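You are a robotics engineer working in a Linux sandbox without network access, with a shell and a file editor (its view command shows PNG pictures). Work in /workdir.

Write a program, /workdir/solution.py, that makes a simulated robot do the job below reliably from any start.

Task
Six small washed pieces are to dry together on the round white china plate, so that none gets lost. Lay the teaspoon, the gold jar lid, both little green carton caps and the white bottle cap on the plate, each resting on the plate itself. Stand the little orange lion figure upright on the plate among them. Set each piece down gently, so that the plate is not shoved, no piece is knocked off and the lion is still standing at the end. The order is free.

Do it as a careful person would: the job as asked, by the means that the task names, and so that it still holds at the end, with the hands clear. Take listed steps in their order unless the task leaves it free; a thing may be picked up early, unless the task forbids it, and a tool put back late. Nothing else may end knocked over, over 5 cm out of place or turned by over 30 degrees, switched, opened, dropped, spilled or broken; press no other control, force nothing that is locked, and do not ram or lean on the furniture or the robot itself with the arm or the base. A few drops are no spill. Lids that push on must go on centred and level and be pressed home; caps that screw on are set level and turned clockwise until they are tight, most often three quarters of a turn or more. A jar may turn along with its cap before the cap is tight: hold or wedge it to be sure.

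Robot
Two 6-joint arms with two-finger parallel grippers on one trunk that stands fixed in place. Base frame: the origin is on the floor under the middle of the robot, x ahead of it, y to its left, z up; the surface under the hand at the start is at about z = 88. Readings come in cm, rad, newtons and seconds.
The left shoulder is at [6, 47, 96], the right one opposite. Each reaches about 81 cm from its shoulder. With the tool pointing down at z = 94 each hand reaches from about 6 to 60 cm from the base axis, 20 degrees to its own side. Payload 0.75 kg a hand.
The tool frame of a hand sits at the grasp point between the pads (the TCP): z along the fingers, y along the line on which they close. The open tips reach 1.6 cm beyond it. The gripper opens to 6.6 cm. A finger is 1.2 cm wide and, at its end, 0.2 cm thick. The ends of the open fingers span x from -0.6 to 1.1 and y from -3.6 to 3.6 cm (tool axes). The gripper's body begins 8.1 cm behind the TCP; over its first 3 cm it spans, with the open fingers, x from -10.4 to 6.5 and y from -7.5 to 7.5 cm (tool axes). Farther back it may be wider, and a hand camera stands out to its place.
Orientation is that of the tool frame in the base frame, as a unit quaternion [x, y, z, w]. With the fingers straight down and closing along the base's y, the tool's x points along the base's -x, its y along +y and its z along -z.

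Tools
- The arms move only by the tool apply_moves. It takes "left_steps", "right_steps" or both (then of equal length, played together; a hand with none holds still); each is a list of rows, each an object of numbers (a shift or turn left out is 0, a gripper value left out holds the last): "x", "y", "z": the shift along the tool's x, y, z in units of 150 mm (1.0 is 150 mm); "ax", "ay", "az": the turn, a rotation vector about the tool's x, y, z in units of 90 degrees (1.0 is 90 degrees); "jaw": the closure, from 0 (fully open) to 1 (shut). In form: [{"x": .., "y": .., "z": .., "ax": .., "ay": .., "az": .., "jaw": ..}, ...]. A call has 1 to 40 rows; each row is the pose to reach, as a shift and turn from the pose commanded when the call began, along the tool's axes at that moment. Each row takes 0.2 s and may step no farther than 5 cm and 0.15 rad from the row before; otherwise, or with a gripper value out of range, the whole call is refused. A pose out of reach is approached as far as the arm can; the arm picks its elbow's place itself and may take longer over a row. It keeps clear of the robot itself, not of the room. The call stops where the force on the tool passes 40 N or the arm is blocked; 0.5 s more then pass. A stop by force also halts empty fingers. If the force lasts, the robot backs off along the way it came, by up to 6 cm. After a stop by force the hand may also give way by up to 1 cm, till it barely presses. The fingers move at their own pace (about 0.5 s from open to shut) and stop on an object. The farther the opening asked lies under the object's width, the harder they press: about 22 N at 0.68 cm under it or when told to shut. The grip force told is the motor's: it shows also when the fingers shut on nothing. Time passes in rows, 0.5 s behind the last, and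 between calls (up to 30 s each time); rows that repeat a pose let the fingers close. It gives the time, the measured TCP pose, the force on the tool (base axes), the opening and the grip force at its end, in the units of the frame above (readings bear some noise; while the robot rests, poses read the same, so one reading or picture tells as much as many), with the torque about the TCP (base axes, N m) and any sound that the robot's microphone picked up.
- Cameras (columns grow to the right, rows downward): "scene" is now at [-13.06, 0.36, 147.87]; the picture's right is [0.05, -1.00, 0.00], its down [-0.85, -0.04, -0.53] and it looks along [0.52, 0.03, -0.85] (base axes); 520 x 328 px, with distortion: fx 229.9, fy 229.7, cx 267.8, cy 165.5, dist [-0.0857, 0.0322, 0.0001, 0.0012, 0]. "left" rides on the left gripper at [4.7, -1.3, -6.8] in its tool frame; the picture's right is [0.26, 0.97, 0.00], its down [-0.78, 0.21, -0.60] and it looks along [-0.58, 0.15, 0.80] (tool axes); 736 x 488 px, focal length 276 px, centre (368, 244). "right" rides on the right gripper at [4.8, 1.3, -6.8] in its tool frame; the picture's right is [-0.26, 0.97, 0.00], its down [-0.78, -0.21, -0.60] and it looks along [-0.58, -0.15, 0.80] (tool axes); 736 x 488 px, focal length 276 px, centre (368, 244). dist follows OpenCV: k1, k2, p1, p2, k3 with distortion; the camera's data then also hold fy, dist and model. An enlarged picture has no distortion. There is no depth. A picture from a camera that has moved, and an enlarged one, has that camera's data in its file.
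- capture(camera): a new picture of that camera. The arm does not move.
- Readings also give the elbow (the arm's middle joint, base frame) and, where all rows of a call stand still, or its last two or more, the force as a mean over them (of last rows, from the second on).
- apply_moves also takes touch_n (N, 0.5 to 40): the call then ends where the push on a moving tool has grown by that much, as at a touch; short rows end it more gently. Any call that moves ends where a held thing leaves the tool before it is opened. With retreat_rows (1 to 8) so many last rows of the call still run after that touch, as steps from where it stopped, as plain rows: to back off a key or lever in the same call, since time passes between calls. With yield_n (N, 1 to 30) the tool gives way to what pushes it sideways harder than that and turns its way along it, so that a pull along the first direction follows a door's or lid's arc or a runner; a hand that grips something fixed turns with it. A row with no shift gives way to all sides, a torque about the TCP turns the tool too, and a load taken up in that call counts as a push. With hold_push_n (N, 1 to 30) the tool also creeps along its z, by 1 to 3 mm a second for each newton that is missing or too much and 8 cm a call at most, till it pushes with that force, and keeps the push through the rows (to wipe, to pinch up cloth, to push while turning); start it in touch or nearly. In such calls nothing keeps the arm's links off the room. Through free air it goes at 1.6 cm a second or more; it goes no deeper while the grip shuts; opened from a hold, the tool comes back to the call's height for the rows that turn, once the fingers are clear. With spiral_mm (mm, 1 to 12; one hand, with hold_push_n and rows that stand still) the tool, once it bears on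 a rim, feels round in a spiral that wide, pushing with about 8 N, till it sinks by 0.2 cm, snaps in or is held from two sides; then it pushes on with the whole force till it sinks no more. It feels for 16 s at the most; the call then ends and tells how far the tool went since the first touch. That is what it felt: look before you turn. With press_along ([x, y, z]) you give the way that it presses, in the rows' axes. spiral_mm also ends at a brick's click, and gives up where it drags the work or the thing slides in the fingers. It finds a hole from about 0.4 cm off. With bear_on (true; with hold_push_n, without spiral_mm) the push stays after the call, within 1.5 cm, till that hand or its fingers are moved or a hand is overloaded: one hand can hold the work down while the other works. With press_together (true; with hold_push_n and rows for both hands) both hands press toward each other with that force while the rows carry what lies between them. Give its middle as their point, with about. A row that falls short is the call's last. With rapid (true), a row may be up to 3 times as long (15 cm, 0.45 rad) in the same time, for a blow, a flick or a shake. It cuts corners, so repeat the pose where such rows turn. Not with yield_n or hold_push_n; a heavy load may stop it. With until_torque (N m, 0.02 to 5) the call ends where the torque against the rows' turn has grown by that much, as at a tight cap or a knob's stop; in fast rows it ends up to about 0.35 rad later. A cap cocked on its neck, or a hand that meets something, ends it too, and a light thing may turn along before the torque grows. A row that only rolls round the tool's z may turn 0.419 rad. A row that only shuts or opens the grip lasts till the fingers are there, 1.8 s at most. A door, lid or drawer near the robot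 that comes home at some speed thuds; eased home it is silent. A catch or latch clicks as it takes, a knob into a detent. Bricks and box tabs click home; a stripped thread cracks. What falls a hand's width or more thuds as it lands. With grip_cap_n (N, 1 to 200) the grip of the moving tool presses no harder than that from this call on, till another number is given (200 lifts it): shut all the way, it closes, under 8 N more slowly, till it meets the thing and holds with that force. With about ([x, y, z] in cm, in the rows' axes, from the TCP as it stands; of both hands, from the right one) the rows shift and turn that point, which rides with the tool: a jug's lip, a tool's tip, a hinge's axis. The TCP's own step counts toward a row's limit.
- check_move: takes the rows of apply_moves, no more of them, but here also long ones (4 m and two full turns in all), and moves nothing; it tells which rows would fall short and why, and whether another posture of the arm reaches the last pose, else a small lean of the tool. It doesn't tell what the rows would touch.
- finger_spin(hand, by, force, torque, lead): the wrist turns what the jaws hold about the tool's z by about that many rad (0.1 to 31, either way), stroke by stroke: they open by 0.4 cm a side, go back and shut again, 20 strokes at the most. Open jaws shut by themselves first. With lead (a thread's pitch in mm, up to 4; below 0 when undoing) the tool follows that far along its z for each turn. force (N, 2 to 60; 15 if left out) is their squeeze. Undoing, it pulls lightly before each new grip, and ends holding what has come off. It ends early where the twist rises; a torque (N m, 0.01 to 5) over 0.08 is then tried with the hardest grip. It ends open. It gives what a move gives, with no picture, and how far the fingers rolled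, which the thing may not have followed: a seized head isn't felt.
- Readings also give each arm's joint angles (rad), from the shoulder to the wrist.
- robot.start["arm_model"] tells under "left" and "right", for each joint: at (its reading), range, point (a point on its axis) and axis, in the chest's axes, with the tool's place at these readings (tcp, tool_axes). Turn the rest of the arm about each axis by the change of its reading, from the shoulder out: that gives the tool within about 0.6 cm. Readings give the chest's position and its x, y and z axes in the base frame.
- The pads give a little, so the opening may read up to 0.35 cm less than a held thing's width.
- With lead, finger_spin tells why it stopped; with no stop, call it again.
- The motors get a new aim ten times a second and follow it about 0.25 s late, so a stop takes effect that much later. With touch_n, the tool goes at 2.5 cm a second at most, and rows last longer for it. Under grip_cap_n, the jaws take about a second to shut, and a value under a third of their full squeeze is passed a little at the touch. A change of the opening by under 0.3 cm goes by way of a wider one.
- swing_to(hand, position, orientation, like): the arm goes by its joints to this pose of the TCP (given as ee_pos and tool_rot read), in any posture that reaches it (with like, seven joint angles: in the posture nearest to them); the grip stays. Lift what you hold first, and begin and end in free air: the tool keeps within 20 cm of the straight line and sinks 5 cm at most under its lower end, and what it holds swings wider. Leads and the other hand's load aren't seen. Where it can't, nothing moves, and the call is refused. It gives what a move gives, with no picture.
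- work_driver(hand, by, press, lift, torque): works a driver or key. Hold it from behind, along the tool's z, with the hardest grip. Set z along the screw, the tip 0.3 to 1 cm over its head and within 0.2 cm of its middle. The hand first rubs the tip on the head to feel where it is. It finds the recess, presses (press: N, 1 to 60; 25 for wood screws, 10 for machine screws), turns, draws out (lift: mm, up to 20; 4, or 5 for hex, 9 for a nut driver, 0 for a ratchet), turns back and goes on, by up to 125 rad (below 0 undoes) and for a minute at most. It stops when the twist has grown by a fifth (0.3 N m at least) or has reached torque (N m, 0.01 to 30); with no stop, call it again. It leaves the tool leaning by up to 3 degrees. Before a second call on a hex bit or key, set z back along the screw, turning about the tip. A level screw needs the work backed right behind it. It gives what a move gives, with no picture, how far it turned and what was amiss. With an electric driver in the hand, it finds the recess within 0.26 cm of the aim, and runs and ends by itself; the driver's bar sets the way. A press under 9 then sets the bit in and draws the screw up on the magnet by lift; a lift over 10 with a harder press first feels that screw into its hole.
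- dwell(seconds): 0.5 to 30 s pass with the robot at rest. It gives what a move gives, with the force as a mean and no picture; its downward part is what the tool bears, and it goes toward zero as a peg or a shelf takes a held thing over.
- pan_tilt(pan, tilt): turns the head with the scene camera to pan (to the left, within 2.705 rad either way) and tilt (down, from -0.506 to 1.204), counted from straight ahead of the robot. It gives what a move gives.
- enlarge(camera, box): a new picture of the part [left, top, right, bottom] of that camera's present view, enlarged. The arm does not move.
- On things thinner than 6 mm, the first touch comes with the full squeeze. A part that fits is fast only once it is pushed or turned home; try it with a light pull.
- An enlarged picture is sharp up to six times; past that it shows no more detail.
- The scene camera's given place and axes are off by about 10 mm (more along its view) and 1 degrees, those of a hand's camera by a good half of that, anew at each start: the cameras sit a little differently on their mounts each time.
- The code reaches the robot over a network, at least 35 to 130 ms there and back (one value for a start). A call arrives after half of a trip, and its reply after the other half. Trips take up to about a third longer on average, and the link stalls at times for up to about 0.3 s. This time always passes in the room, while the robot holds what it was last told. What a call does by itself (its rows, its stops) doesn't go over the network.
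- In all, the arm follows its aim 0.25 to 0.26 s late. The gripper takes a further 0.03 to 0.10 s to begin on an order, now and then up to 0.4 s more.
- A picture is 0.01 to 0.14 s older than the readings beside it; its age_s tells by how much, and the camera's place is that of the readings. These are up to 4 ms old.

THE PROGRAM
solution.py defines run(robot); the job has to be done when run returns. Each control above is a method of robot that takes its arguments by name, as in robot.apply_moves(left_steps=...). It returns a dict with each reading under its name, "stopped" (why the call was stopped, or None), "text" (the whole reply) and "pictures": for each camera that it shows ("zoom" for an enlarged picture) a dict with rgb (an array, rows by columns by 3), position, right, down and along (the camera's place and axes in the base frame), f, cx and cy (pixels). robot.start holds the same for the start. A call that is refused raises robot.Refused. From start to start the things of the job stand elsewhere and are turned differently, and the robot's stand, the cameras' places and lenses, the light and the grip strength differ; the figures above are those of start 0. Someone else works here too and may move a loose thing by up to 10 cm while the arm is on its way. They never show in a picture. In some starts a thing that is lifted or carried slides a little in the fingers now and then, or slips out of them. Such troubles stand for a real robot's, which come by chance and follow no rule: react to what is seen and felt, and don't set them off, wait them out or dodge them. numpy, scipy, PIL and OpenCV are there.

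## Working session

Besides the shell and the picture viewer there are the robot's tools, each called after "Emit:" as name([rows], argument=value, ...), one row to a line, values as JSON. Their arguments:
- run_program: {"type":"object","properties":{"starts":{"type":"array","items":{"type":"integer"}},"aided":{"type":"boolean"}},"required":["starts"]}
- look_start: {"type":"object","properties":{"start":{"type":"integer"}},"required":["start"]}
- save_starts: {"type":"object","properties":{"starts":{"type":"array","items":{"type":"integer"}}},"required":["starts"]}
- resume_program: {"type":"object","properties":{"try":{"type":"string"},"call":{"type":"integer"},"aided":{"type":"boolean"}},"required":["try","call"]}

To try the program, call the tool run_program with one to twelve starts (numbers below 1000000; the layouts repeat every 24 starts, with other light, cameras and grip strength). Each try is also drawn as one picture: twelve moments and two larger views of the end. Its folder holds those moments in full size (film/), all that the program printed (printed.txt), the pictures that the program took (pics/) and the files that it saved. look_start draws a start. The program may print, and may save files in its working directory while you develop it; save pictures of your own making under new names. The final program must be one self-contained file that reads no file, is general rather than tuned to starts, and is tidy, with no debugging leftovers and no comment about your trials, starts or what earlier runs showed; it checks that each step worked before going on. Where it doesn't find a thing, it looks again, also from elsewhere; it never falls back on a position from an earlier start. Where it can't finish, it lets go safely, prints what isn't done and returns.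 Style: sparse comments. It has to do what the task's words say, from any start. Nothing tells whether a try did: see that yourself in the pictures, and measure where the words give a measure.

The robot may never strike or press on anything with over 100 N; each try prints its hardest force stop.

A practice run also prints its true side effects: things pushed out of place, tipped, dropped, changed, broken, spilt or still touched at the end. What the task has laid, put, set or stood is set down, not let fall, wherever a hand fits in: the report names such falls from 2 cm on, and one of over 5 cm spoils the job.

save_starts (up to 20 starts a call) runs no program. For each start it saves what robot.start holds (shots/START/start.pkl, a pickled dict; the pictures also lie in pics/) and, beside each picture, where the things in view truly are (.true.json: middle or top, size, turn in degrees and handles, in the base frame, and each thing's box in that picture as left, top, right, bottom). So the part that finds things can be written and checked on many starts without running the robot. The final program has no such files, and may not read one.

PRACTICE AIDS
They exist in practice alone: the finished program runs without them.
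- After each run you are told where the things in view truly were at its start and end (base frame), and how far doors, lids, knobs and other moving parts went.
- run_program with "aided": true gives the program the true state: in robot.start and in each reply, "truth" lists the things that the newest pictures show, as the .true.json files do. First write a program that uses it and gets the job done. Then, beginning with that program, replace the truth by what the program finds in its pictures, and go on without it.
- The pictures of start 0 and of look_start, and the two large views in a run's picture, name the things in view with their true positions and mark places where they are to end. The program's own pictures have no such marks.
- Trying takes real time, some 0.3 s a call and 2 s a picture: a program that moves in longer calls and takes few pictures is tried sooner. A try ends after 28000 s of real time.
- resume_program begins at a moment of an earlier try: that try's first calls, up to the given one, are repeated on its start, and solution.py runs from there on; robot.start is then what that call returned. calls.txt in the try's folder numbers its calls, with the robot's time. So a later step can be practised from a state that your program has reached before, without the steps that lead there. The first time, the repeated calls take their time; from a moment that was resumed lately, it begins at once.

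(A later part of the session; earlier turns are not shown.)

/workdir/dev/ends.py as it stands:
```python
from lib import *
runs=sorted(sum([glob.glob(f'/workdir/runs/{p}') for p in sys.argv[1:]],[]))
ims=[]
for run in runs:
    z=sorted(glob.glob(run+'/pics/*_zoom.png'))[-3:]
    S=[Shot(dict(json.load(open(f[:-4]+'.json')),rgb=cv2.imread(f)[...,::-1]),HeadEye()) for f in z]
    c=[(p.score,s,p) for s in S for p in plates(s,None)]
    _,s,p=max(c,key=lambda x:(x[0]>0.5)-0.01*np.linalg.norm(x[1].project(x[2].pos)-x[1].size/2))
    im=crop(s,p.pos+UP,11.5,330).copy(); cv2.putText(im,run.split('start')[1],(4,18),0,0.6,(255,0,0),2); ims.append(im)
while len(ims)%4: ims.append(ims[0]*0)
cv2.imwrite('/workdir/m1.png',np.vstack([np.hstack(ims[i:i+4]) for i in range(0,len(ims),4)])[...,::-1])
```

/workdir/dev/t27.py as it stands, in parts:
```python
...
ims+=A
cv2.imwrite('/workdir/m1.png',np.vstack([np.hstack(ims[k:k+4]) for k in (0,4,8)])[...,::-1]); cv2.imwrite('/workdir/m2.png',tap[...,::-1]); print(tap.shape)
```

Emit:
run_program(starts=[240,241,242,243,244,245,246,247,248,249,250,251], aided=false)

```text
start 240: the program ran to its end; ended at 347 s after 192 calls; force stops 0; side effects: none; picture: runs/033_start240/film.png
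truly, at the start (base frame, cm): teaspoon middle [28.8, -32.9, 88.7], turned -41.0 degrees; side plate middle [42.0, -6.0, 89.0], turned -171.0 degrees; lid middle [50.0, -22.0, 88.7], turned -90.0 degrees; lid middle [39.0, 16.0, 88.5], turned -90.0 degrees; lid middle [40.0, -20.0, 88.5], turned -90.0 degrees; washing-up liquid cap middle [30.0, 12.0, 88.9], turned -90.0 degrees; lion straw topper middle [57.4, 3.8, 90.0], turned 34.0 degrees; top linen unit drawer middle [42.1, 4.1, 77.2], slid to 0.0 (shut 0.0, open 38.5); spray bottle trigger middle [65.0, -18.3, 110.5], turned to -0.0 degrees (shut 0.0, open 20.0); spray bottle middle [65.0, -22.0, 101.5], turned -90.0 degrees; kitchen roll middle [65.0, 26.0, 99.5], turned -90.0 degrees; heater temperature dial middle [44.8, -46.5, 143.0], turned to 0.0 degrees (shut -45.0, open 45.0)
truly, at the end (base frame, cm): teaspoon middle [40.2, -2.0, 89.7], turned 25.0 degrees; side plate middle [42.0, -6.1, 89.0], turned -170.0 degrees; lid middle [46.2, -9.1, 89.7], turned -128.0 degrees; lid middle [41.9, -5.1, 89.2], turned -119.0 degrees; lid middle [47.6, -3.4, 89.4], turned -48.0 degrees; washing-up liquid cap middle [35.3, -7.8, 89.9], turned -113.0 degrees; lion straw topper middle [39.8, -9.3, 90.6], turned 32.0 degrees
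truly, parts that move: top linen unit drawer slides from 0 (shut) to 385 (open) mm: 0 at the start, 0 to 0 on the way, 0 at the end; spray bottle trigger turns from 0 (shut) to 20 (open) degrees: -0 at the start, -0 to -0 on the way, -0 at the end; heater temperature dial turns from -45 (shut) to 45 (open) degrees: 0 at the start, 0 to 0 on the way, 0 at the end; second linen unit drawer slides from 0 (shut) to 385 (open) mm: 0 at the start, 0 to 0 on the way, 0 at the end; pure water lever turns from 0 (shut) to 80 (open) degrees: 0 at the start, 0 to 0 on the way, 0 at the end; filtered water lever turns from 0 (shut) to 80 (open) degrees: 0 at the start, 0 to 0 on the way, 0 at the end
All six pieces are on the plate, and the lion stands.

start 241: the program ran to its end; ended at 344 s after 193 calls; force stops 0; side effects: none; picture: runs/033_start241/film.png
truly, at the start (base frame, cm): teaspoon middle [29.0, -21.9, 88.7], turned -99.0 degrees; side plate middle [40.8, 0.6, 89.0], turned -94.0 degrees; lid middle [50.0, -17.0, 88.7], turned -90.0 degrees; lid middle [39.0, 21.0, 88.5], turned -90.0 degrees; lid middle [40.0, -15.0, 88.5], turned -90.0 degrees; washing-up liquid cap middle [30.0, 17.0, 88.9], turned -90.0 degrees; lion straw topper middle [58.7, 11.2, 90.0], turned -115.0 degrees; spray bottle trigger middle [65.0, -13.3, 110.5], turned to -0.0 degrees (shut 0.0, open 20.0); spray bottle middle [65.0, -17.0, 101.5], turned -90.0 degrees; top linen unit drawer middle [42.1, 9.1, 77.2], slid to 0.0 (shut 0.0, open 38.5); heater plug middle [73.8, -22.7, 94.2], turned -90.0 degrees; kitchen roll middle [65.0, 31.0, 99.5], turned -90.0 degrees
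truly, at the end (base frame, cm): teaspoon middle [41.1, 0.7, 89.3], turned -116.0 degrees; side plate middle [40.8, 0.6, 89.0], turned -94.0 degrees; lid middle [36.9, 3.2, 89.6], turned -49.0 degrees; lid middle [46.2, 3.9, 89.4], turned -64.0 degrees; lid middle [42.7, -4.8, 89.2], turned -151.0 degrees; washing-up liquid cap middle [34.6, -2.0, 89.9], turned -127.0 degrees; lion straw topper middle [44.8, -0.7, 90.6], turned -132.0 degrees; kitchen roll middle [65.0, 31.0, 99.5], turned -90.0 degrees; pure water lever middle [64.0, -47.7, 93.0], turned to 0.0 degrees (shut 0.0, open 80.0)
truly, parts that move: spray bottle trigger turns from 0 (shut) to 20 (open) degrees: -0 at the start, -0 to -0 on the way, -0 at the end; top linen unit drawer slides from 0 (shut) to 385 (open) mm: 0 at the start, 0 to 0 on the way, 0 at the end; pure water lever turns from 0 (shut) to 80 (open) degrees: 0 at the start, 0 to 0 on the way, 0 at the end; second linen unit drawer slides from 0 (shut) to 385 (open) mm: 0 at the start, 0 to 0 on the way, 0 at the end; filtered water lever turns from 0 (shut) to 80 (open) degrees: 0 at the start, 0 to 0 on the way, 0 at the end
All six pieces are on the plate, and the lion stands.

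start 242: the program ran to its end; ended at 372 s after 216 calls; force stops 0; side effects: none; picture: runs/033_start242/film.png
truly, at the start (base frame, cm): teaspoon middle [41.8, -28.7, 88.7], turned 9.0 degrees; side plate middle [44.6, -6.1, 89.0], turned 96.0 degrees; lid middle [55.0, -22.0, 88.7], turned -90.0 degrees; lid middle [44.0, 16.0, 88.5], turned -90.0 degrees; lid middle [45.0, -20.0, 88.5], turned -90.0 degrees; washing-up liquid cap middle [35.0, 12.0, 88.9], turned -90.0 degrees; lion straw topper middle [57.2, 13.8, 90.0], turned -25.0 degrees; top linen unit drawer middle [47.1, 4.1, 77.2], slid to 0.0 (shut 0.0, open 38.5); spray bottle trigger middle [70.0, -18.3, 110.5], turned to -0.0 degrees (shut 0.0, open 20.0)
truly, at the end (base frame, cm): teaspoon middle [44.6, -7.1, 89.5], turned 90.0 degrees; side plate middle [44.6, -6.1, 89.0], turned 96.0 degrees; lid middle [49.7, -7.5, 89.7], turned -92.0 degrees; lid middle [48.6, -1.6, 89.4], turned -63.0 degrees; lid middle [47.7, -12.5, 89.6], turned 174.0 degrees; washing-up liquid cap middle [40.1, -2.1, 89.8], turned -78.0 degrees; lion straw topper middle [40.7, -7.0, 90.6], turned -50.0 degrees; heater temperature dial middle [49.8, -46.5, 143.0], turned to 0.0 degrees (shut -45.0, open 45.0); heater power button middle [50.4, -31.3, 144.0], slid to -0.0 (shut 0.0, open 0.4)
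truly, parts that move: top linen unit drawer slides from 0 (shut) to 385 (open) mm: 0 at the start, 0 to 0 on the way, 0 at the end; spray bottle trigger turns from 0 (shut) to 20 (open) degrees: -0 at the start, -0 to -0 on the way, -0 at the end; heater temperature dial turns from -45 (shut) to 45 (open) degrees: 0 at the start, 0 to 0 on the way, 0 at the end; heater power button slides from 0 (shut) to 4 (open) mm: -0 at the start, -0 to -0 on the way, -0 at the end; second linen unit drawer slides from 0 (shut) to 385 (open) mm: 0 at the start, 0 to 0 on the way, 0 at the end; pure water lever turns from 0 (shut) to 80 (open) degrees: 0 at the start, 0 to 0 on the way, 0 at the end; filtered water lever turns from 0 (shut) to 80 (open) degrees: 0 at the start, 0 to 0 on the way, 0 at the end
the right arm fell short: stopped in row 7 (right hand): the held thing left the tool; the commanded pose is now the measured one
All six pieces are on the plate, and the lion stands.

start 243: the program ran to its end; ended at 333 s after 190 calls; force stops 0; side effects: none; picture: runs/033_start243/film.png
truly, at the start (base frame, cm): teaspoon middle [30.9, -18.0, 88.7], turned 110.0 degrees; side plate middle [48.6, 8.6, 89.0], turned 67.0 degrees; lid middle [50.0, -12.0, 88.7], turned -90.0 degrees; lid middle [39.0, 26.0, 88.5], turned -90.0 degrees; lid middle [40.0, -10.0, 88.5], turned -90.0 degrees; washing-up liquid cap middle [30.0, 22.0, 88.9], turned -90.0 degrees; lion straw topper middle [51.2, 40.5, 90.0], turned 82.0 degrees; top linen unit drawer middle [42.1, 14.1, 77.2], slid to 0.0 (shut 0.0, open 38.5); kitchen roll middle [65.0, 36.0, 99.5], turned -90.0 degrees; spray bottle middle [65.0, -12.0, 101.5], turned -90.0 degrees
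truly, at the end (base frame, cm): teaspoon middle [49.3, 10.2, 89.4], turned 116.0 degrees; side plate middle [48.6, 8.6, 89.0], turned 67.0 degrees; lid middle [46.9, 3.5, 89.7], turned -78.0 degrees; lid middle [42.1, 10.5, 89.5], turned -67.0 degrees; lid middle [42.1, 6.5, 89.5], turned -114.0 degrees; washing-up liquid cap middle [52.4, 12.0, 89.5], turned -30.0 degrees; lion straw topper middle [45.8, 9.1, 90.6], turned -5.0 degrees; heater temperature dial middle [44.8, -36.5, 143.0], turned to 0.0 degrees (shut -45.0, open 45.0); kitchen roll middle [65.0, 36.0, 99.5], turned -90.0 degrees; pure water lever middle [64.0, -42.8, 93.0], turned to 0.0 degrees (shut 0.0, open 80.0)
truly, parts that move: top linen unit drawer slides from 0 (shut) to 385 (open) mm: 0 at the start, 0 to 0 on the way, 0 at the end; filtered water lever turns from 0 (shut) to 80 (open) degrees: 0 at the start, 0 to 0 on the way, 0 at the end; tap spout turns from -35 (shut) to 75 (open) degrees: 0 at the start, 0 to 0 on the way, 0 at the end; heater temperature dial turns from -45 (shut) to 45 (open) degrees: 0 at the start, 0 to 0 on the way, 0 at the end; pure water lever turns from 0 (shut) to 80 (open) degrees: 0 at the start, 0 to 0 on the way, 0 at the end; spray bottle trigger turns from 0 (shut) to 20 (open) degrees: -0 at the start, -0 to -0 on the way, -0 at the end; second linen unit drawer slides from 0 (shut) to 385 (open) mm: 0 at the start, 0 to 0 on the way, 0 at the end
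All six pieces are on the plate, and the lion stands.

start 244: the program ran to its end; ended at 332 s after 189 calls; force stops 0; side effects: none; picture: runs/033_start244/film.png
truly, at the start (base frame, cm): teaspoon middle [32.1, -22.8, 88.7], turned -110.0 degrees; side plate middle [32.3, 2.0, 89.0], turned -170.0 degrees; lid middle [50.0, -17.0, 88.7], turned -90.0 degrees; lid middle [39.0, 21.0, 88.5], turned -90.0 degrees; lid middle [40.0, -15.0, 88.5], turned -90.0 degrees; washing-up liquid cap middle [30.0, 17.0, 88.9], turned -90.0 degrees; lion straw topper middle [57.9, 21.9, 90.0], turned -163.0 degrees; top linen unit drawer middle [42.1, 9.1, 77.2], slid to 0.0 (shut 0.0, open 38.5); spray bottle trigger middle [65.0, -13.3, 110.5], turned to -0.0 degrees (shut 0.0, open 20.0); spray bottle middle [65.0, -17.0, 101.5], turned -90.0 degrees; kitchen roll middle [65.0, 31.0, 99.5], turned -90.0 degrees
truly, at the end (base frame, cm): teaspoon middle [29.2, 4.9, 89.7], turned -132.0 degrees; side plate middle [32.3, 2.0, 89.0], turned -170.0 degrees; lid middle [30.4, -2.8, 89.7], turned -63.0 degrees; lid middle [37.6, 2.4, 89.2], turned -20.0 degrees; lid middle [36.2, -1.5, 89.2], turned -128.0 degrees; washing-up liquid cap middle [36.3, 6.7, 89.8], turned -108.0 degrees; lion straw topper middle [32.9, 2.9, 90.6], turned -178.0 degrees; kitchen roll middle [65.0, 31.0, 99.5], turned -90.0 degrees
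truly, parts that move: top linen unit drawer slides from 0 (shut) to 385 (open) mm: 0 at the start, 0 to 0 on the way, 0 at the end; spray bottle trigger turns from 0 (shut) to 20 (open) degrees: -0 at the start, -0 to -0 on the way, -0 at the end; heater temperature dial turns from -45 (shut) to 45 (open) degrees: 0 at the start, 0 to 0 on the way, 0 at the end; pure water lever turns from 0 (shut) to 80 (open) degrees: 0 at the start, 0 to 0 on the way, 0 at the end; second linen unit drawer slides from 0 (shut) to 385 (open) mm: 0 at the start, 0 to 0 on the way, 0 at the end; filtered water lever turns from 0 (shut) to 80 (open) degrees: 0 at the start, 0 to 0 on the way, 0 at the end
All six pieces are on the plate, and the lion stands.

start 245: the program ran to its end; ended at 330 s after 200 calls; force stops 0; side effects: none; picture: runs/033_start245/film.png
truly, at the start (base frame, cm): teaspoon middle [35.4, -21.5, 88.7], turned -2.0 degrees; side plate middle [46.7, 0.1, 89.0], turned -98.0 degrees; lid middle [50.0, -17.0, 88.7], turned -90.0 degrees; lid middle [39.0, 21.0, 88.5], turned -90.0 degrees; lid middle [40.0, -15.0, 88.5], turned -90.0 degrees; washing-up liquid cap middle [30.0, 17.0, 88.9], turned -90.0 degrees; lion straw topper middle [50.6, 24.2, 90.0], turned 7.0 degrees; top linen unit drawer middle [42.1, 9.1, 77.2], slid to 0.0 (shut 0.0, open 38.5); spray bottle trigger middle [65.0, -13.3, 110.5], turned to -0.0 degrees (shut 0.0, open 20.0); kitchen roll middle [65.0, 31.0, 99.5], turned -90.0 degrees; spray bottle middle [65.0, -17.0, 101.5], turned -90.0 degrees
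truly, at the end (base frame, cm): teaspoon middle [45.9, -1.1, 89.5], turned 42.0 degrees; side plate middle [46.7, 0.0, 89.0], turned -97.0 degrees; lid middle [50.2, -4.3, 89.8], turned -46.0 degrees; lid middle [42.9, 6.1, 89.6], turned -101.0 degrees; lid middle [44.9, -6.3, 89.5], turned -69.0 degrees; washing-up liquid cap middle [47.3, 6.4, 89.8], turned -65.0 degrees; lion straw topper middle [42.9, 1.5, 90.6], turned -17.0 degrees; kitchen roll middle [65.0, 31.0, 99.5], turned -90.0 degrees; pure water lever middle [64.0, -47.8, 93.0], turned to 0.0 degrees (shut 0.0, open 80.0)
truly, parts that move: top linen unit drawer slides from 0 (shut) to 385 (open) mm: 0 at the start, 0 to 0 on the way, 0 at the end; spray bottle trigger turns from 0 (shut) to 20 (open) degrees: -0 at the start, -0 to -0 on the way, -0 at the end; pure water lever turns from 0 (shut) to 80 (open) degrees: 0 at the start, 0 to 0 on the way, 0 at the end; second linen unit drawer slides from 0 (shut) to 385 (open) mm: 0 at the start, 0 to 0 on the way, 0 at the end; filtered water lever turns from 0 (shut) to 80 (open) degrees: 0 at the start, 0 to 0 on the way, 0 at the end
All six pieces are on the plate, and the lion stands.

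start 246: the program ran to its end; ended at 395 s after 230 calls; force stops 0; side effects: none; picture: runs/033_start246/film.png
truly, at the start (base frame, cm): teaspoon middle [42.2, -31.8, 88.7], turned 93.0 degrees; side plate middle [50.6, -2.0, 89.0], turned -157.0 degrees; lid middle [50.0, -22.0, 88.7], turned -90.0 degrees; lid middle [39.0, 16.0, 88.5], turned -90.0 degrees; lid middle [40.0, -20.0, 88.5], turned -90.0 degrees; washing-up liquid cap middle [30.0, 12.0, 88.9], turned -90.0 degrees; lion straw topper middle [45.3, 21.4, 90.0], turned 156.0 degrees; top linen unit drawer middle [42.1, 4.1, 77.2], slid to 0.0 (shut 0.0, open 38.5); spray bottle trigger middle [65.0, -18.3, 110.5], turned to -0.0 degrees (shut 0.0, open 20.0); spray bottle middle [65.0, -22.0, 101.5], turned -90.0 degrees; kitchen roll middle [65.0, 26.0, 99.5], turned -90.0 degrees
truly, at the end (base frame, cm): teaspoon middle [49.5, -3.6, 89.5], turned -127.0 degrees; side plate middle [50.6, -2.0, 89.0], turned -157.0 degrees; lid middle [54.4, -5.5, 89.7], turned -114.0 degrees; lid middle [51.2, 4.0, 89.4], turned -125.0 degrees; lid middle [50.1, -9.0, 89.5], turned -51.0 degrees; washing-up liquid cap middle [46.8, 3.8, 90.0], turned -82.0 degrees; lion straw topper middle [46.5, -1.1, 90.6], turned 121.0 degrees; kitchen roll middle [65.0, 26.0, 99.5], turned -90.0 degrees
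truly, parts that move: top linen unit drawer slides from 0 (shut) to 385 (open) mm: 0 at the start, 0 to 0 on the way, 0 at the end; spray bottle trigger turns from 0 (shut) to 20 (open) degrees: -0 at the start, -0 to -0 on the way, -0 at the end; second linen unit drawer slides from 0 (shut) to 385 (open) mm: 0 at the start, 0 to 0 on the way, 0 at the end; pure water lever turns from 0 (shut) to 80 (open) degrees: 0 at the start, 0 to 0 on the way, 0 at the end; filtered water lever turns from 0 (shut) to 80 (open) degrees: 0 at the start, 0 to 0 on the way, 0 at the end
the teaspoon is not seen where it was
All six pieces are on the plate, and the lion stands.

start 247: the program ran to its end; ended at 326 s after 191 calls; force stops 0; side effects: none; picture: runs/033_start247/film.png
truly, at the start (base frame, cm): teaspoon middle [33.9, -30.6, 88.7], turned 20.0 degrees; side plate middle [49.9, 0.7, 89.0], turned 14.0 degrees; lid middle [50.0, -22.0, 88.7], turned -90.0 degrees; lid middle [39.0, 16.0, 88.5], turned -90.0 degrees; lid middle [40.0, -20.0, 88.5], turned -90.0 degrees; washing-up liquid cap middle [30.0, 12.0, 88.9], turned -90.0 degrees; lion straw topper middle [38.6, 22.3, 90.0], turned 29.0 degrees; top linen unit drawer middle [42.1, 4.1, 77.2], slid to 0.0 (shut 0.0, open 38.5); spray bottle trigger middle [65.0, -18.3, 110.5], turned to -0.0 degrees (shut 0.0, open 20.0); spray bottle middle [65.0, -22.0, 101.5], turned -90.0 degrees; kitchen roll middle [65.0, 26.0, 99.5], turned -90.0 degrees
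truly, at the end (base frame, cm): teaspoon middle [49.1, 0.1, 89.5], turned 44.0 degrees; side plate middle [49.9, 0.7, 89.0], turned 14.0 degrees; lid middle [53.0, -3.4, 89.7], turned -43.0 degrees; lid middle [46.4, 6.9, 89.6], turned -95.0 degrees; lid middle [43.3, -1.0, 89.5], turned -128.0 degrees; washing-up liquid cap middle [50.8, 7.4, 89.9], turned -58.0 degrees; lion straw topper middle [46.4, 2.6, 90.6], turned -16.0 degrees
truly, parts that move: top linen unit drawer slides from 0 (shut) to 385 (open) mm: 0 at the start, 0 to 0 on the way, 0 at the end; spray bottle trigger turns from 0 (shut) to 20 (open) degrees: -0 at the start, -0 to -0 on the way, -0 at the end; second linen unit drawer slides from 0 (shut) to 385 (open) mm: 0 at the start, 0 to 0 on the way, 0 at the end; pure water lever turns from 0 (shut) to 80 (open) degrees: 0 at the start, 0 to 0 on the way, 0 at the end; filtered water lever turns from 0 (shut) to 80 (open) degrees: 0 at the start, 0 to 0 on the way, 0 at the end
All six pieces are on the plate, and the lion stands.

start 248: the program ran to its end; ended at 444 s after 238 calls; force stops 0; side effects: none; picture: runs/033_start248/film.png
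truly, at the start (base frame, cm): teaspoon middle [35.9, -29.2, 88.7], turned 116.0 degrees; side plate middle [47.3, 5.4, 89.0], turned 67.0 degrees; lid middle [50.0, -17.0, 88.7], turned -90.0 degrees; lid middle [39.0, 21.0, 88.5], turned -90.0 degrees; lid middle [40.0, -15.0, 88.5], turned -90.0 degrees; washing-up liquid cap middle [30.0, 17.0, 88.9], turned -90.0 degrees; lion straw topper middle [48.8, 29.9, 90.0], turned -122.0 degrees; top linen unit drawer middle [42.1, 9.1, 77.2], slid to 0.0 (shut 0.0, open 38.5); kitchen roll middle [65.0, 31.0, 99.5], turned -90.0 degrees; spray bottle trigger middle [65.0, -13.3, 110.5], turned to -0.0 degrees (shut 0.0, open 20.0); spray bottle middle [65.0, -17.0, 101.5], turned -90.0 degrees; heater power button middle [45.4, -26.3, 144.0], slid to -0.0 (shut 0.0, open 0.4)
truly, at the end (base frame, cm): teaspoon middle [49.5, 9.4, 89.8], turned -33.0 degrees; side plate middle [47.3, 5.4, 89.0], turned 67.0 degrees; lid middle [42.3, 3.9, 89.7], turned -87.0 degrees; lid middle [43.0, 9.5, 89.4], turned -150.0 degrees; lid middle [46.4, 0.1, 89.2], turned -49.0 degrees; washing-up liquid cap middle [50.6, 0.9, 89.5], turned -68.0 degrees; lion straw topper middle [48.4, 5.4, 90.6], turned -115.0 degrees; kitchen roll middle [65.0, 31.0, 99.5], turned -90.0 degrees; pure water lever middle [64.0, -47.7, 93.0], turned to 0.0 degrees (shut 0.0, open 80.0)
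truly, parts that move: top linen unit drawer slides from 0 (shut) to 385 (open) mm: 0 at the start, 0 to 0 on the way, 0 at the end; spray bottle trigger turns from 0 (shut) to 20 (open) degrees: -0 at the start, -0 to -0 on the way, -0 at the end; heater power button slides from 0 (shut) to 4 (open) mm: -0 at the start, -0 to -0 on the way, -0 at the end; pure water lever turns from 0 (shut) to 80 (open) degrees: 0 at the start, 0 to 0 on the way, 0 at the end; second linen unit drawer slides from 0 (shut) to 385 (open) mm: 0 at the start, 0 to 0 on the way, 0 at the end; filtered water lever turns from 0 (shut) to 80 (open) degrees: 0 at the start, 0 to 0 on the way, 0 at the end
the teaspoon is not seen where it was
All six pieces are on the plate, and the lion stands.

start 249: the program ran to its end; ended at 336 s after 194 calls; force stops 0; side effects: none; picture: runs/033_start249/film.png
truly, at the start (base frame, cm): teaspoon middle [38.7, -20.8, 88.7], turned 158.0 degrees; side plate middle [40.7, 5.2, 89.0], turned 99.0 degrees; lid middle [50.0, -12.0, 88.7], turned -90.0 degrees; lid middle [39.0, 26.0, 88.5], turned -90.0 degrees; lid middle [40.0, -10.0, 88.5], turned -90.0 degrees; washing-up liquid cap middle [30.0, 22.0, 88.9], turned -90.0 degrees; lion straw topper middle [37.3, 34.7, 90.0], turned -29.0 degrees; top linen unit drawer middle [42.1, 14.1, 77.2], slid to 0.0 (shut 0.0, open 38.5); kitchen roll middle [65.0, 36.0, 99.5], turned -90.0 degrees; spray bottle trigger middle [65.0, -8.3, 110.5], turned to -0.0 degrees (shut 0.0, open 20.0); spray bottle middle [65.0, -12.0, 101.5], turned -90.0 degrees
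truly, at the end (base frame, cm): teaspoon middle [37.1, 7.1, 89.7], turned -121.0 degrees; side plate middle [40.7, 5.2, 89.0], turned 99.0 degrees; lid middle [40.0, 0.2, 89.6], turned -57.0 degrees; lid middle [40.4, 5.9, 89.2], turned -125.0 degrees; lid middle [45.8, 0.6, 89.5], turned -138.0 degrees; washing-up liquid cap middle [43.2, 9.9, 89.5], turned -107.0 degrees; lion straw topper middle [45.0, 5.0, 90.6], turned -73.0 degrees; heater temperature dial middle [44.8, -36.5, 143.0], turned to 0.0 degrees (shut -45.0, open 45.0); kitchen roll middle [65.0, 36.0, 99.5], turned -90.0 degrees; pure water lever middle [64.0, -42.8, 93.0], turned to 0.0 degrees (shut 0.0, open 80.0)
truly, parts that move: top linen unit drawer slides from 0 (shut) to 385 (open) mm: 0 at the start, 0 to 0 on the way, 0 at the end; spray bottle trigger turns from 0 (shut) to 20 (open) degrees: -0 at the start, -0 to -0 on the way, -0 at the end; tap spout turns from -35 (shut) to 75 (open) degrees: 0 at the start, 0 to 0 on the way, 0 at the end; heater temperature dial turns from -45 (shut) to 45 (open) degrees: 0 at the start, 0 to 0 on the way, 0 at the end; pure water lever turns from 0 (shut) to 80 (open) degrees: 0 at the start, 0 to 0 on the way, 0 at the end; filtered water lever turns from 0 (shut) to 80 (open) degrees: 0 at the start, 0 to 0 on the way, 0 at the end; second linen unit drawer slides from 0 (shut) to 385 (open) mm: 0 at the start, 0 to 0 on the way, 0 at the end
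All six pieces are on the plate, and the lion stands.

start 250: the program ran to its end; ended at 344 s after 194 calls; force stops 0; side effects: none; picture: runs/033_start250/film.png
truly, at the start (base frame, cm): teaspoon middle [35.6, -16.5, 88.7], turned -73.0 degrees; side plate middle [54.7, 2.2, 89.0], turned 95.0 degrees; lid middle [55.0, -17.0, 88.7], turned -90.0 degrees; lid middle [44.0, 21.0, 88.5], turned -90.0 degrees; lid middle [45.0, -15.0, 88.5], turned -90.0 degrees; washing-up liquid cap middle [35.0, 17.0, 88.9], turned -90.0 degrees; lion straw topper middle [51.5, 22.5, 90.0], turned 99.0 degrees; top linen unit drawer middle [47.1, 9.1, 77.2], slid to 0.0 (shut 0.0, open 38.5); spray bottle trigger middle [70.0, -13.3, 110.5], turned to -0.0 degrees (shut 0.0, open 20.0); spray bottle middle [70.0, -17.0, 101.5], turned -90.0 degrees
truly, at the end (base frame, cm): teaspoon middle [55.2, 5.4, 89.6], turned -32.0 degrees; side plate middle [54.7, 2.2, 89.0], turned 95.0 degrees; lid middle [54.8, -3.4, 89.8], turned -63.0 degrees; lid middle [57.2, 7.9, 89.4], turned -128.0 degrees; lid middle [49.7, -0.9, 89.4], turned -99.0 degrees; washing-up liquid cap middle [48.8, 5.3, 89.9], turned -73.0 degrees; lion straw topper middle [52.8, 2.6, 90.6], turned 67.0 degrees
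truly, parts that move: top linen unit drawer slides from 0 (shut) to 385 (open) mm: 0 at the start, 0 to 0 on the way, 0 at the end; spray bottle trigger turns from 0 (shut) to 20 (open) degrees: -0 at the start, -0 to -0 on the way, -0 at the end; second linen unit drawer slides from 0 (shut) to 385 (open) mm: 0 at the start, 0 to 0 on the way, 0 at the end; pure water lever turns from 0 (shut) to 80 (open) degrees: 0 at the start, 0 to 0 on the way, 0 at the end; filtered water lever turns from 0 (shut) to 80 (open) degrees: 0 at the start, 0 to 0 on the way, 0 at the end
All six pieces are on the plate, and the lion stands.

start 251: the program ran to its end; ended at 379 s after 219 calls; force stops 0; side effects: none; picture: runs/033_start251/film.png
truly, at the start (base frame, cm): teaspoon middle [36.8, -22.8, 88.7], turned -36.0 degrees; side plate middle [54.6, 10.0, 89.0], turned -66.0 degrees; lid middle [50.0, -12.0, 88.7], turned -90.0 degrees; lid middle [39.0, 26.0, 88.5], turned -90.0 degrees; lid middle [40.0, -10.0, 88.5], turned -90.0 degrees; washing-up liquid cap middle [30.0, 22.0, 88.9], turned -90.0 degrees; lion straw topper middle [45.4, 37.6, 90.0], turned 134.0 degrees; top linen unit drawer middle [42.1, 14.1, 77.2], slid to 0.0 (shut 0.0, open 38.5); spray bottle trigger middle [65.0, -8.3, 110.5], turned to -0.0 degrees (shut 0.0, open 20.0); spray bottle middle [65.0, -12.0, 101.5], turned -90.0 degrees; kitchen roll middle [65.0, 36.0, 99.5], turned -90.0 degrees
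truly, at the end (base frame, cm): teaspoon middle [57.7, 12.5, 89.6], turned 126.0 degrees; side plate middle [54.6, 10.0, 89.0], turned -66.0 degrees; lid middle [51.2, 5.8, 89.7], turned -78.0 degrees; lid middle [50.8, 14.2, 89.2], turned -5.0 degrees; lid middle [48.6, 10.9, 89.4], turned -37.0 degrees; washing-up liquid cap middle [53.9, 11.0, 89.5], turned -134.0 degrees; lion straw topper middle [57.7, 6.9, 90.6], turned 169.0 degrees; kitchen roll middle [65.0, 36.0, 99.5], turned -90.0 degrees; pure water lever middle [64.0, -42.8, 93.0], turned to 0.0 degrees (shut 0.0, open 80.0); pink hand towel middle [26.5, -58.5, 72.3], its own corners [[24.6, -48.9, 59.8], [25.4, -68.4, 59.8], [27.6, -67.9, 65.1], [27.7, -48.6, 65.2]], 8% lying open
truly, parts that move: top linen unit drawer slides from 0 (shut) to 385 (open) mm: 0 at the start, 0 to 0 on the way, 0 at the end; spray bottle trigger turns from 0 (shut) to 20 (open) degrees: -0 at the start, -0 to -0 on the way, -0 at the end; pure water lever turns from 0 (shut) to 80 (open) degrees: 0 at the start, 0 to 0 on the way, 0 at the end; tap spout turns from -35 (shut) to 75 (open) degrees: 0 at the start, 0 to 0 on the way, 0 at the end; filtered water lever turns from 0 (shut) to 80 (open) degrees: 0 at the start, 0 to 0 on the way, 0 at the end; second linen unit drawer slides from 0 (shut) to 385 (open) mm: 0 at the start, 0 to 0 on the way, 0 at the end
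All six pieces are on the plate, and the lion stands.
```

```bash
cd /workdir/dev; python ends.py '033_*'; cat > story.py <<'E'
import glob,sys,cv2,numpy as np
rows=[]
for run in sys.argv[1:]:
    calls=[l.split() for l in open(f'/workdir/runs/{run}/calls.txt')]
    z=sorted(glob.glob(f'/workdir/runs/{run}/pics/*_zoom.png')); n=[int(f.split('/')[-1][:3]) for f in z]
    ov=[f for f,k in zip(z,n) if all(k+i in n for i in(1,2,3)) and k-1 not in n][1:]
    ims=[]
    for f in ov:
        im=cv2.imread(f); h,w=im.shape[:2]; im=cv2.resize(im[int(.36*h):int(.9*h),int(.15*w):int(.92*w)],(320,170),interpolation=cv2.INTER_AREA)
        cv2.putText(im,run[-3:]+' '+f.split('/')[-1][:3],(3,14),0,0.45,(0,0,255),1); ims.append(im)
    while len(ims)%5: ims.append(ims[0]*0)
    rows+=[np.hstack(ims[i:i+5]) for i in range(0,len(ims),5)]
cv2.imwrite('/workdir/m2.png',np.vstack(rows))
E
python story.py 033_start242 033_start246 033_start248 033_start251
```

```text
(no output)
```

View /workdir/m1.png

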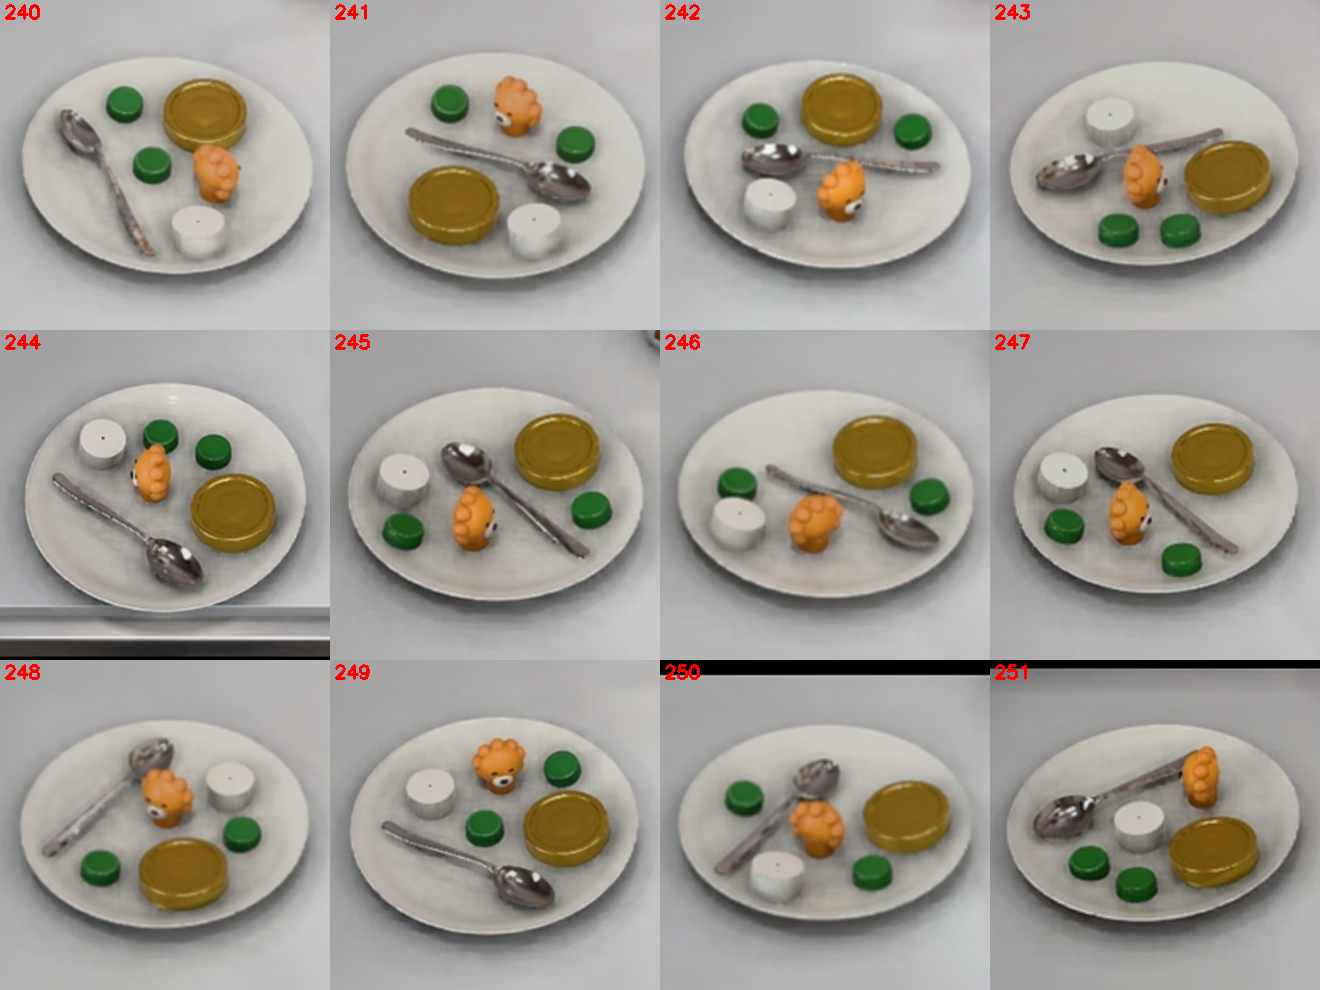

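View /workdir/m2.png

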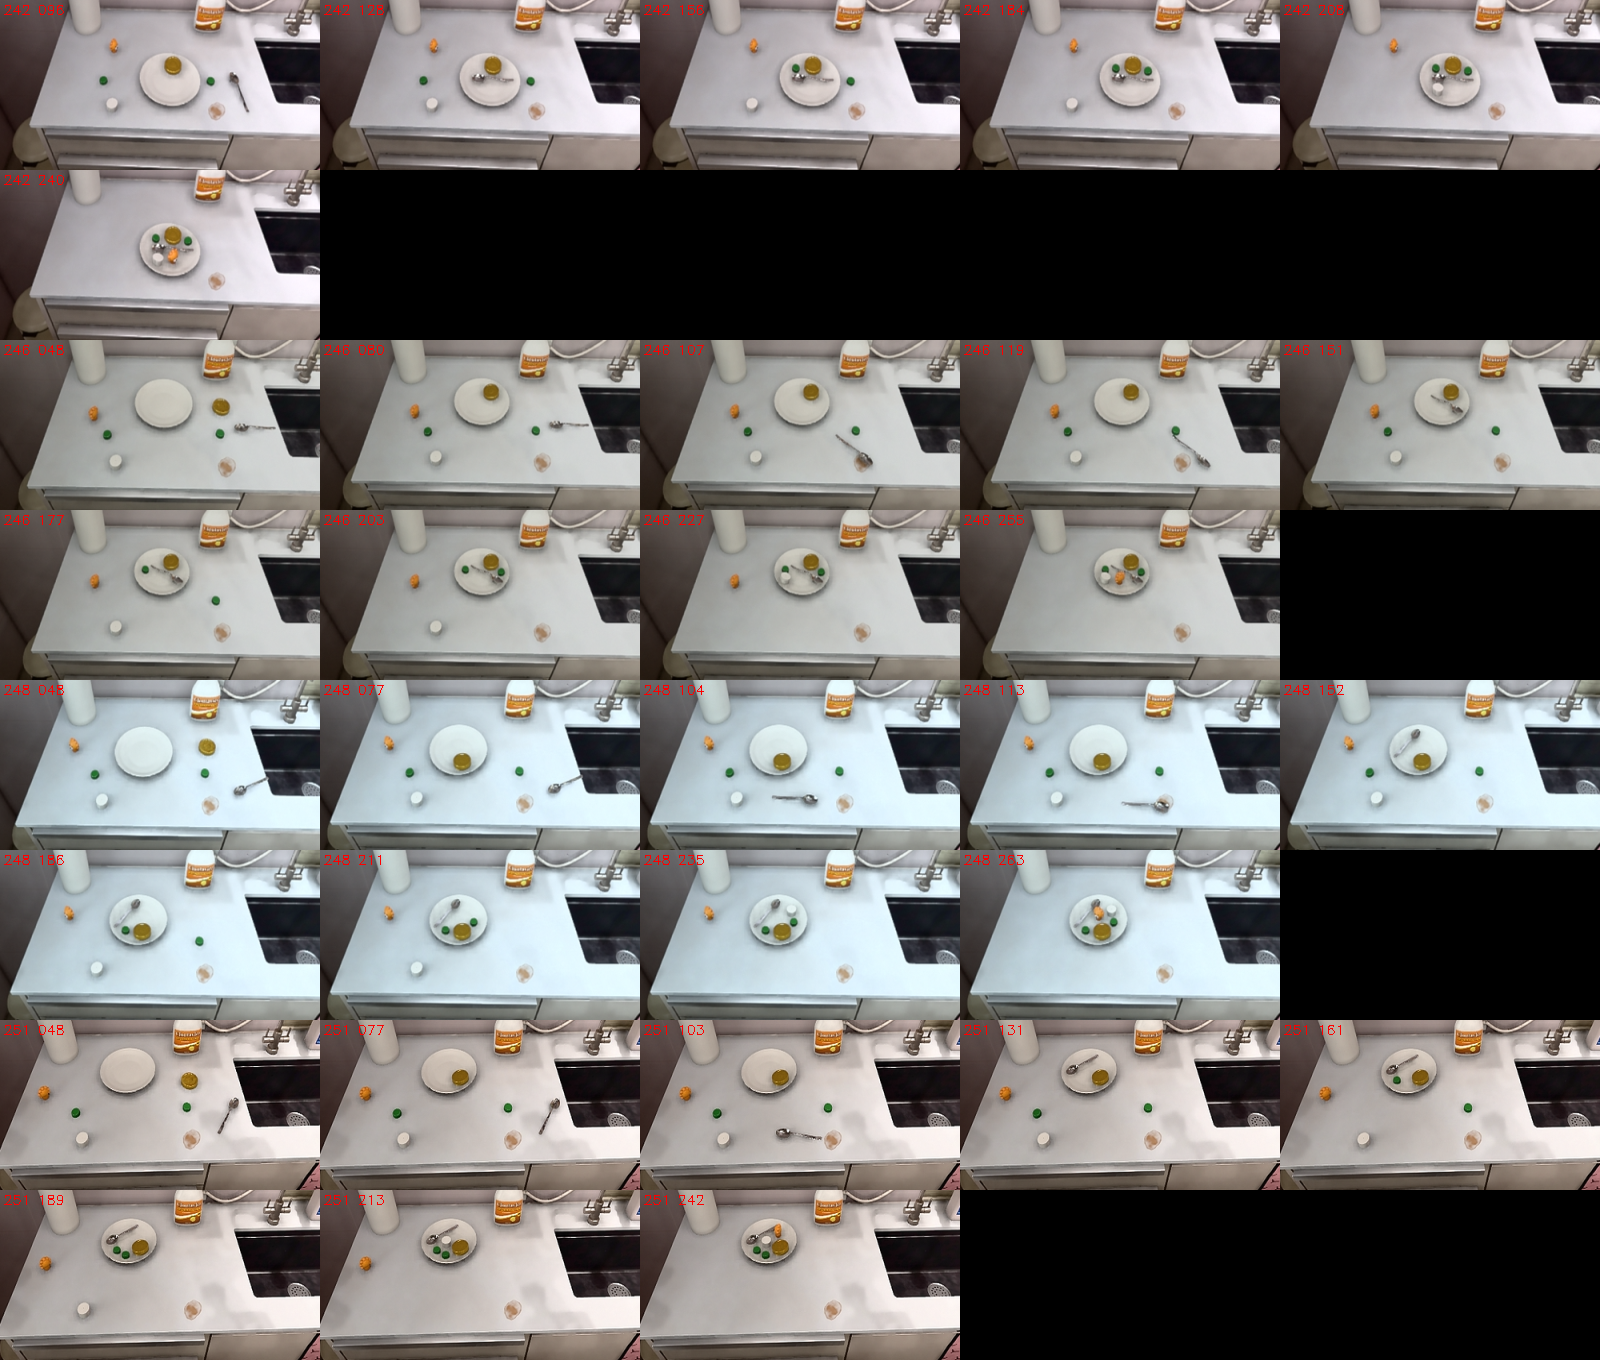

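```bash
cd /workdir; ls runs/033_start242/pics | grep png | sed -n '22,52p' | tr '\n' ' '; python - <<'E'
import glob,cv2,numpy as np
fs=[f for f in sorted(glob.glob('runs/033_start242/pics/*.png')) if 48<=int(f.split('/')[-1][:3])<=98]
z=[f for f in fs if 'zoom' not in f]+[f for f in fs if 'zoom' in f][2::2]
z=sorted(z)[:16]; ims=[]
for f in z:
    im=cv2.resize(cv2.imread(f),(320,220)); cv2.putText(im,f.split('/')[-1][:-4],(4,16),0,0.5,(0,0,255),1); ims.append(im)
while len(ims)%4: ims.append(ims[0]*0)
cv2.imwrite('m2.png',np.vstack([np.hstack(ims[i:i+4]) for i in range(0,len(ims),4)]))
E
```

```text
046_right.png 048_zoom.png 050_zoom.png 051_zoom.png 052_zoom.png 055_right.png 057_right.png 064_right.png 065_zoom.png 066_right.png 069_right.png 077_zoom.png 078_zoom.png 080_zoom.png 081_zoom.png 083_right.png 086_right.png 096_zoom.png 097_zoom.png 098_zoom.png 099_zoom.png 102_right.png 104_right.png 108_right.png 110_right.png 118_right.png 119_zoom.png 128_zoom.png 129_zoom.png 130_zoom.png 131_zoom.png 
```

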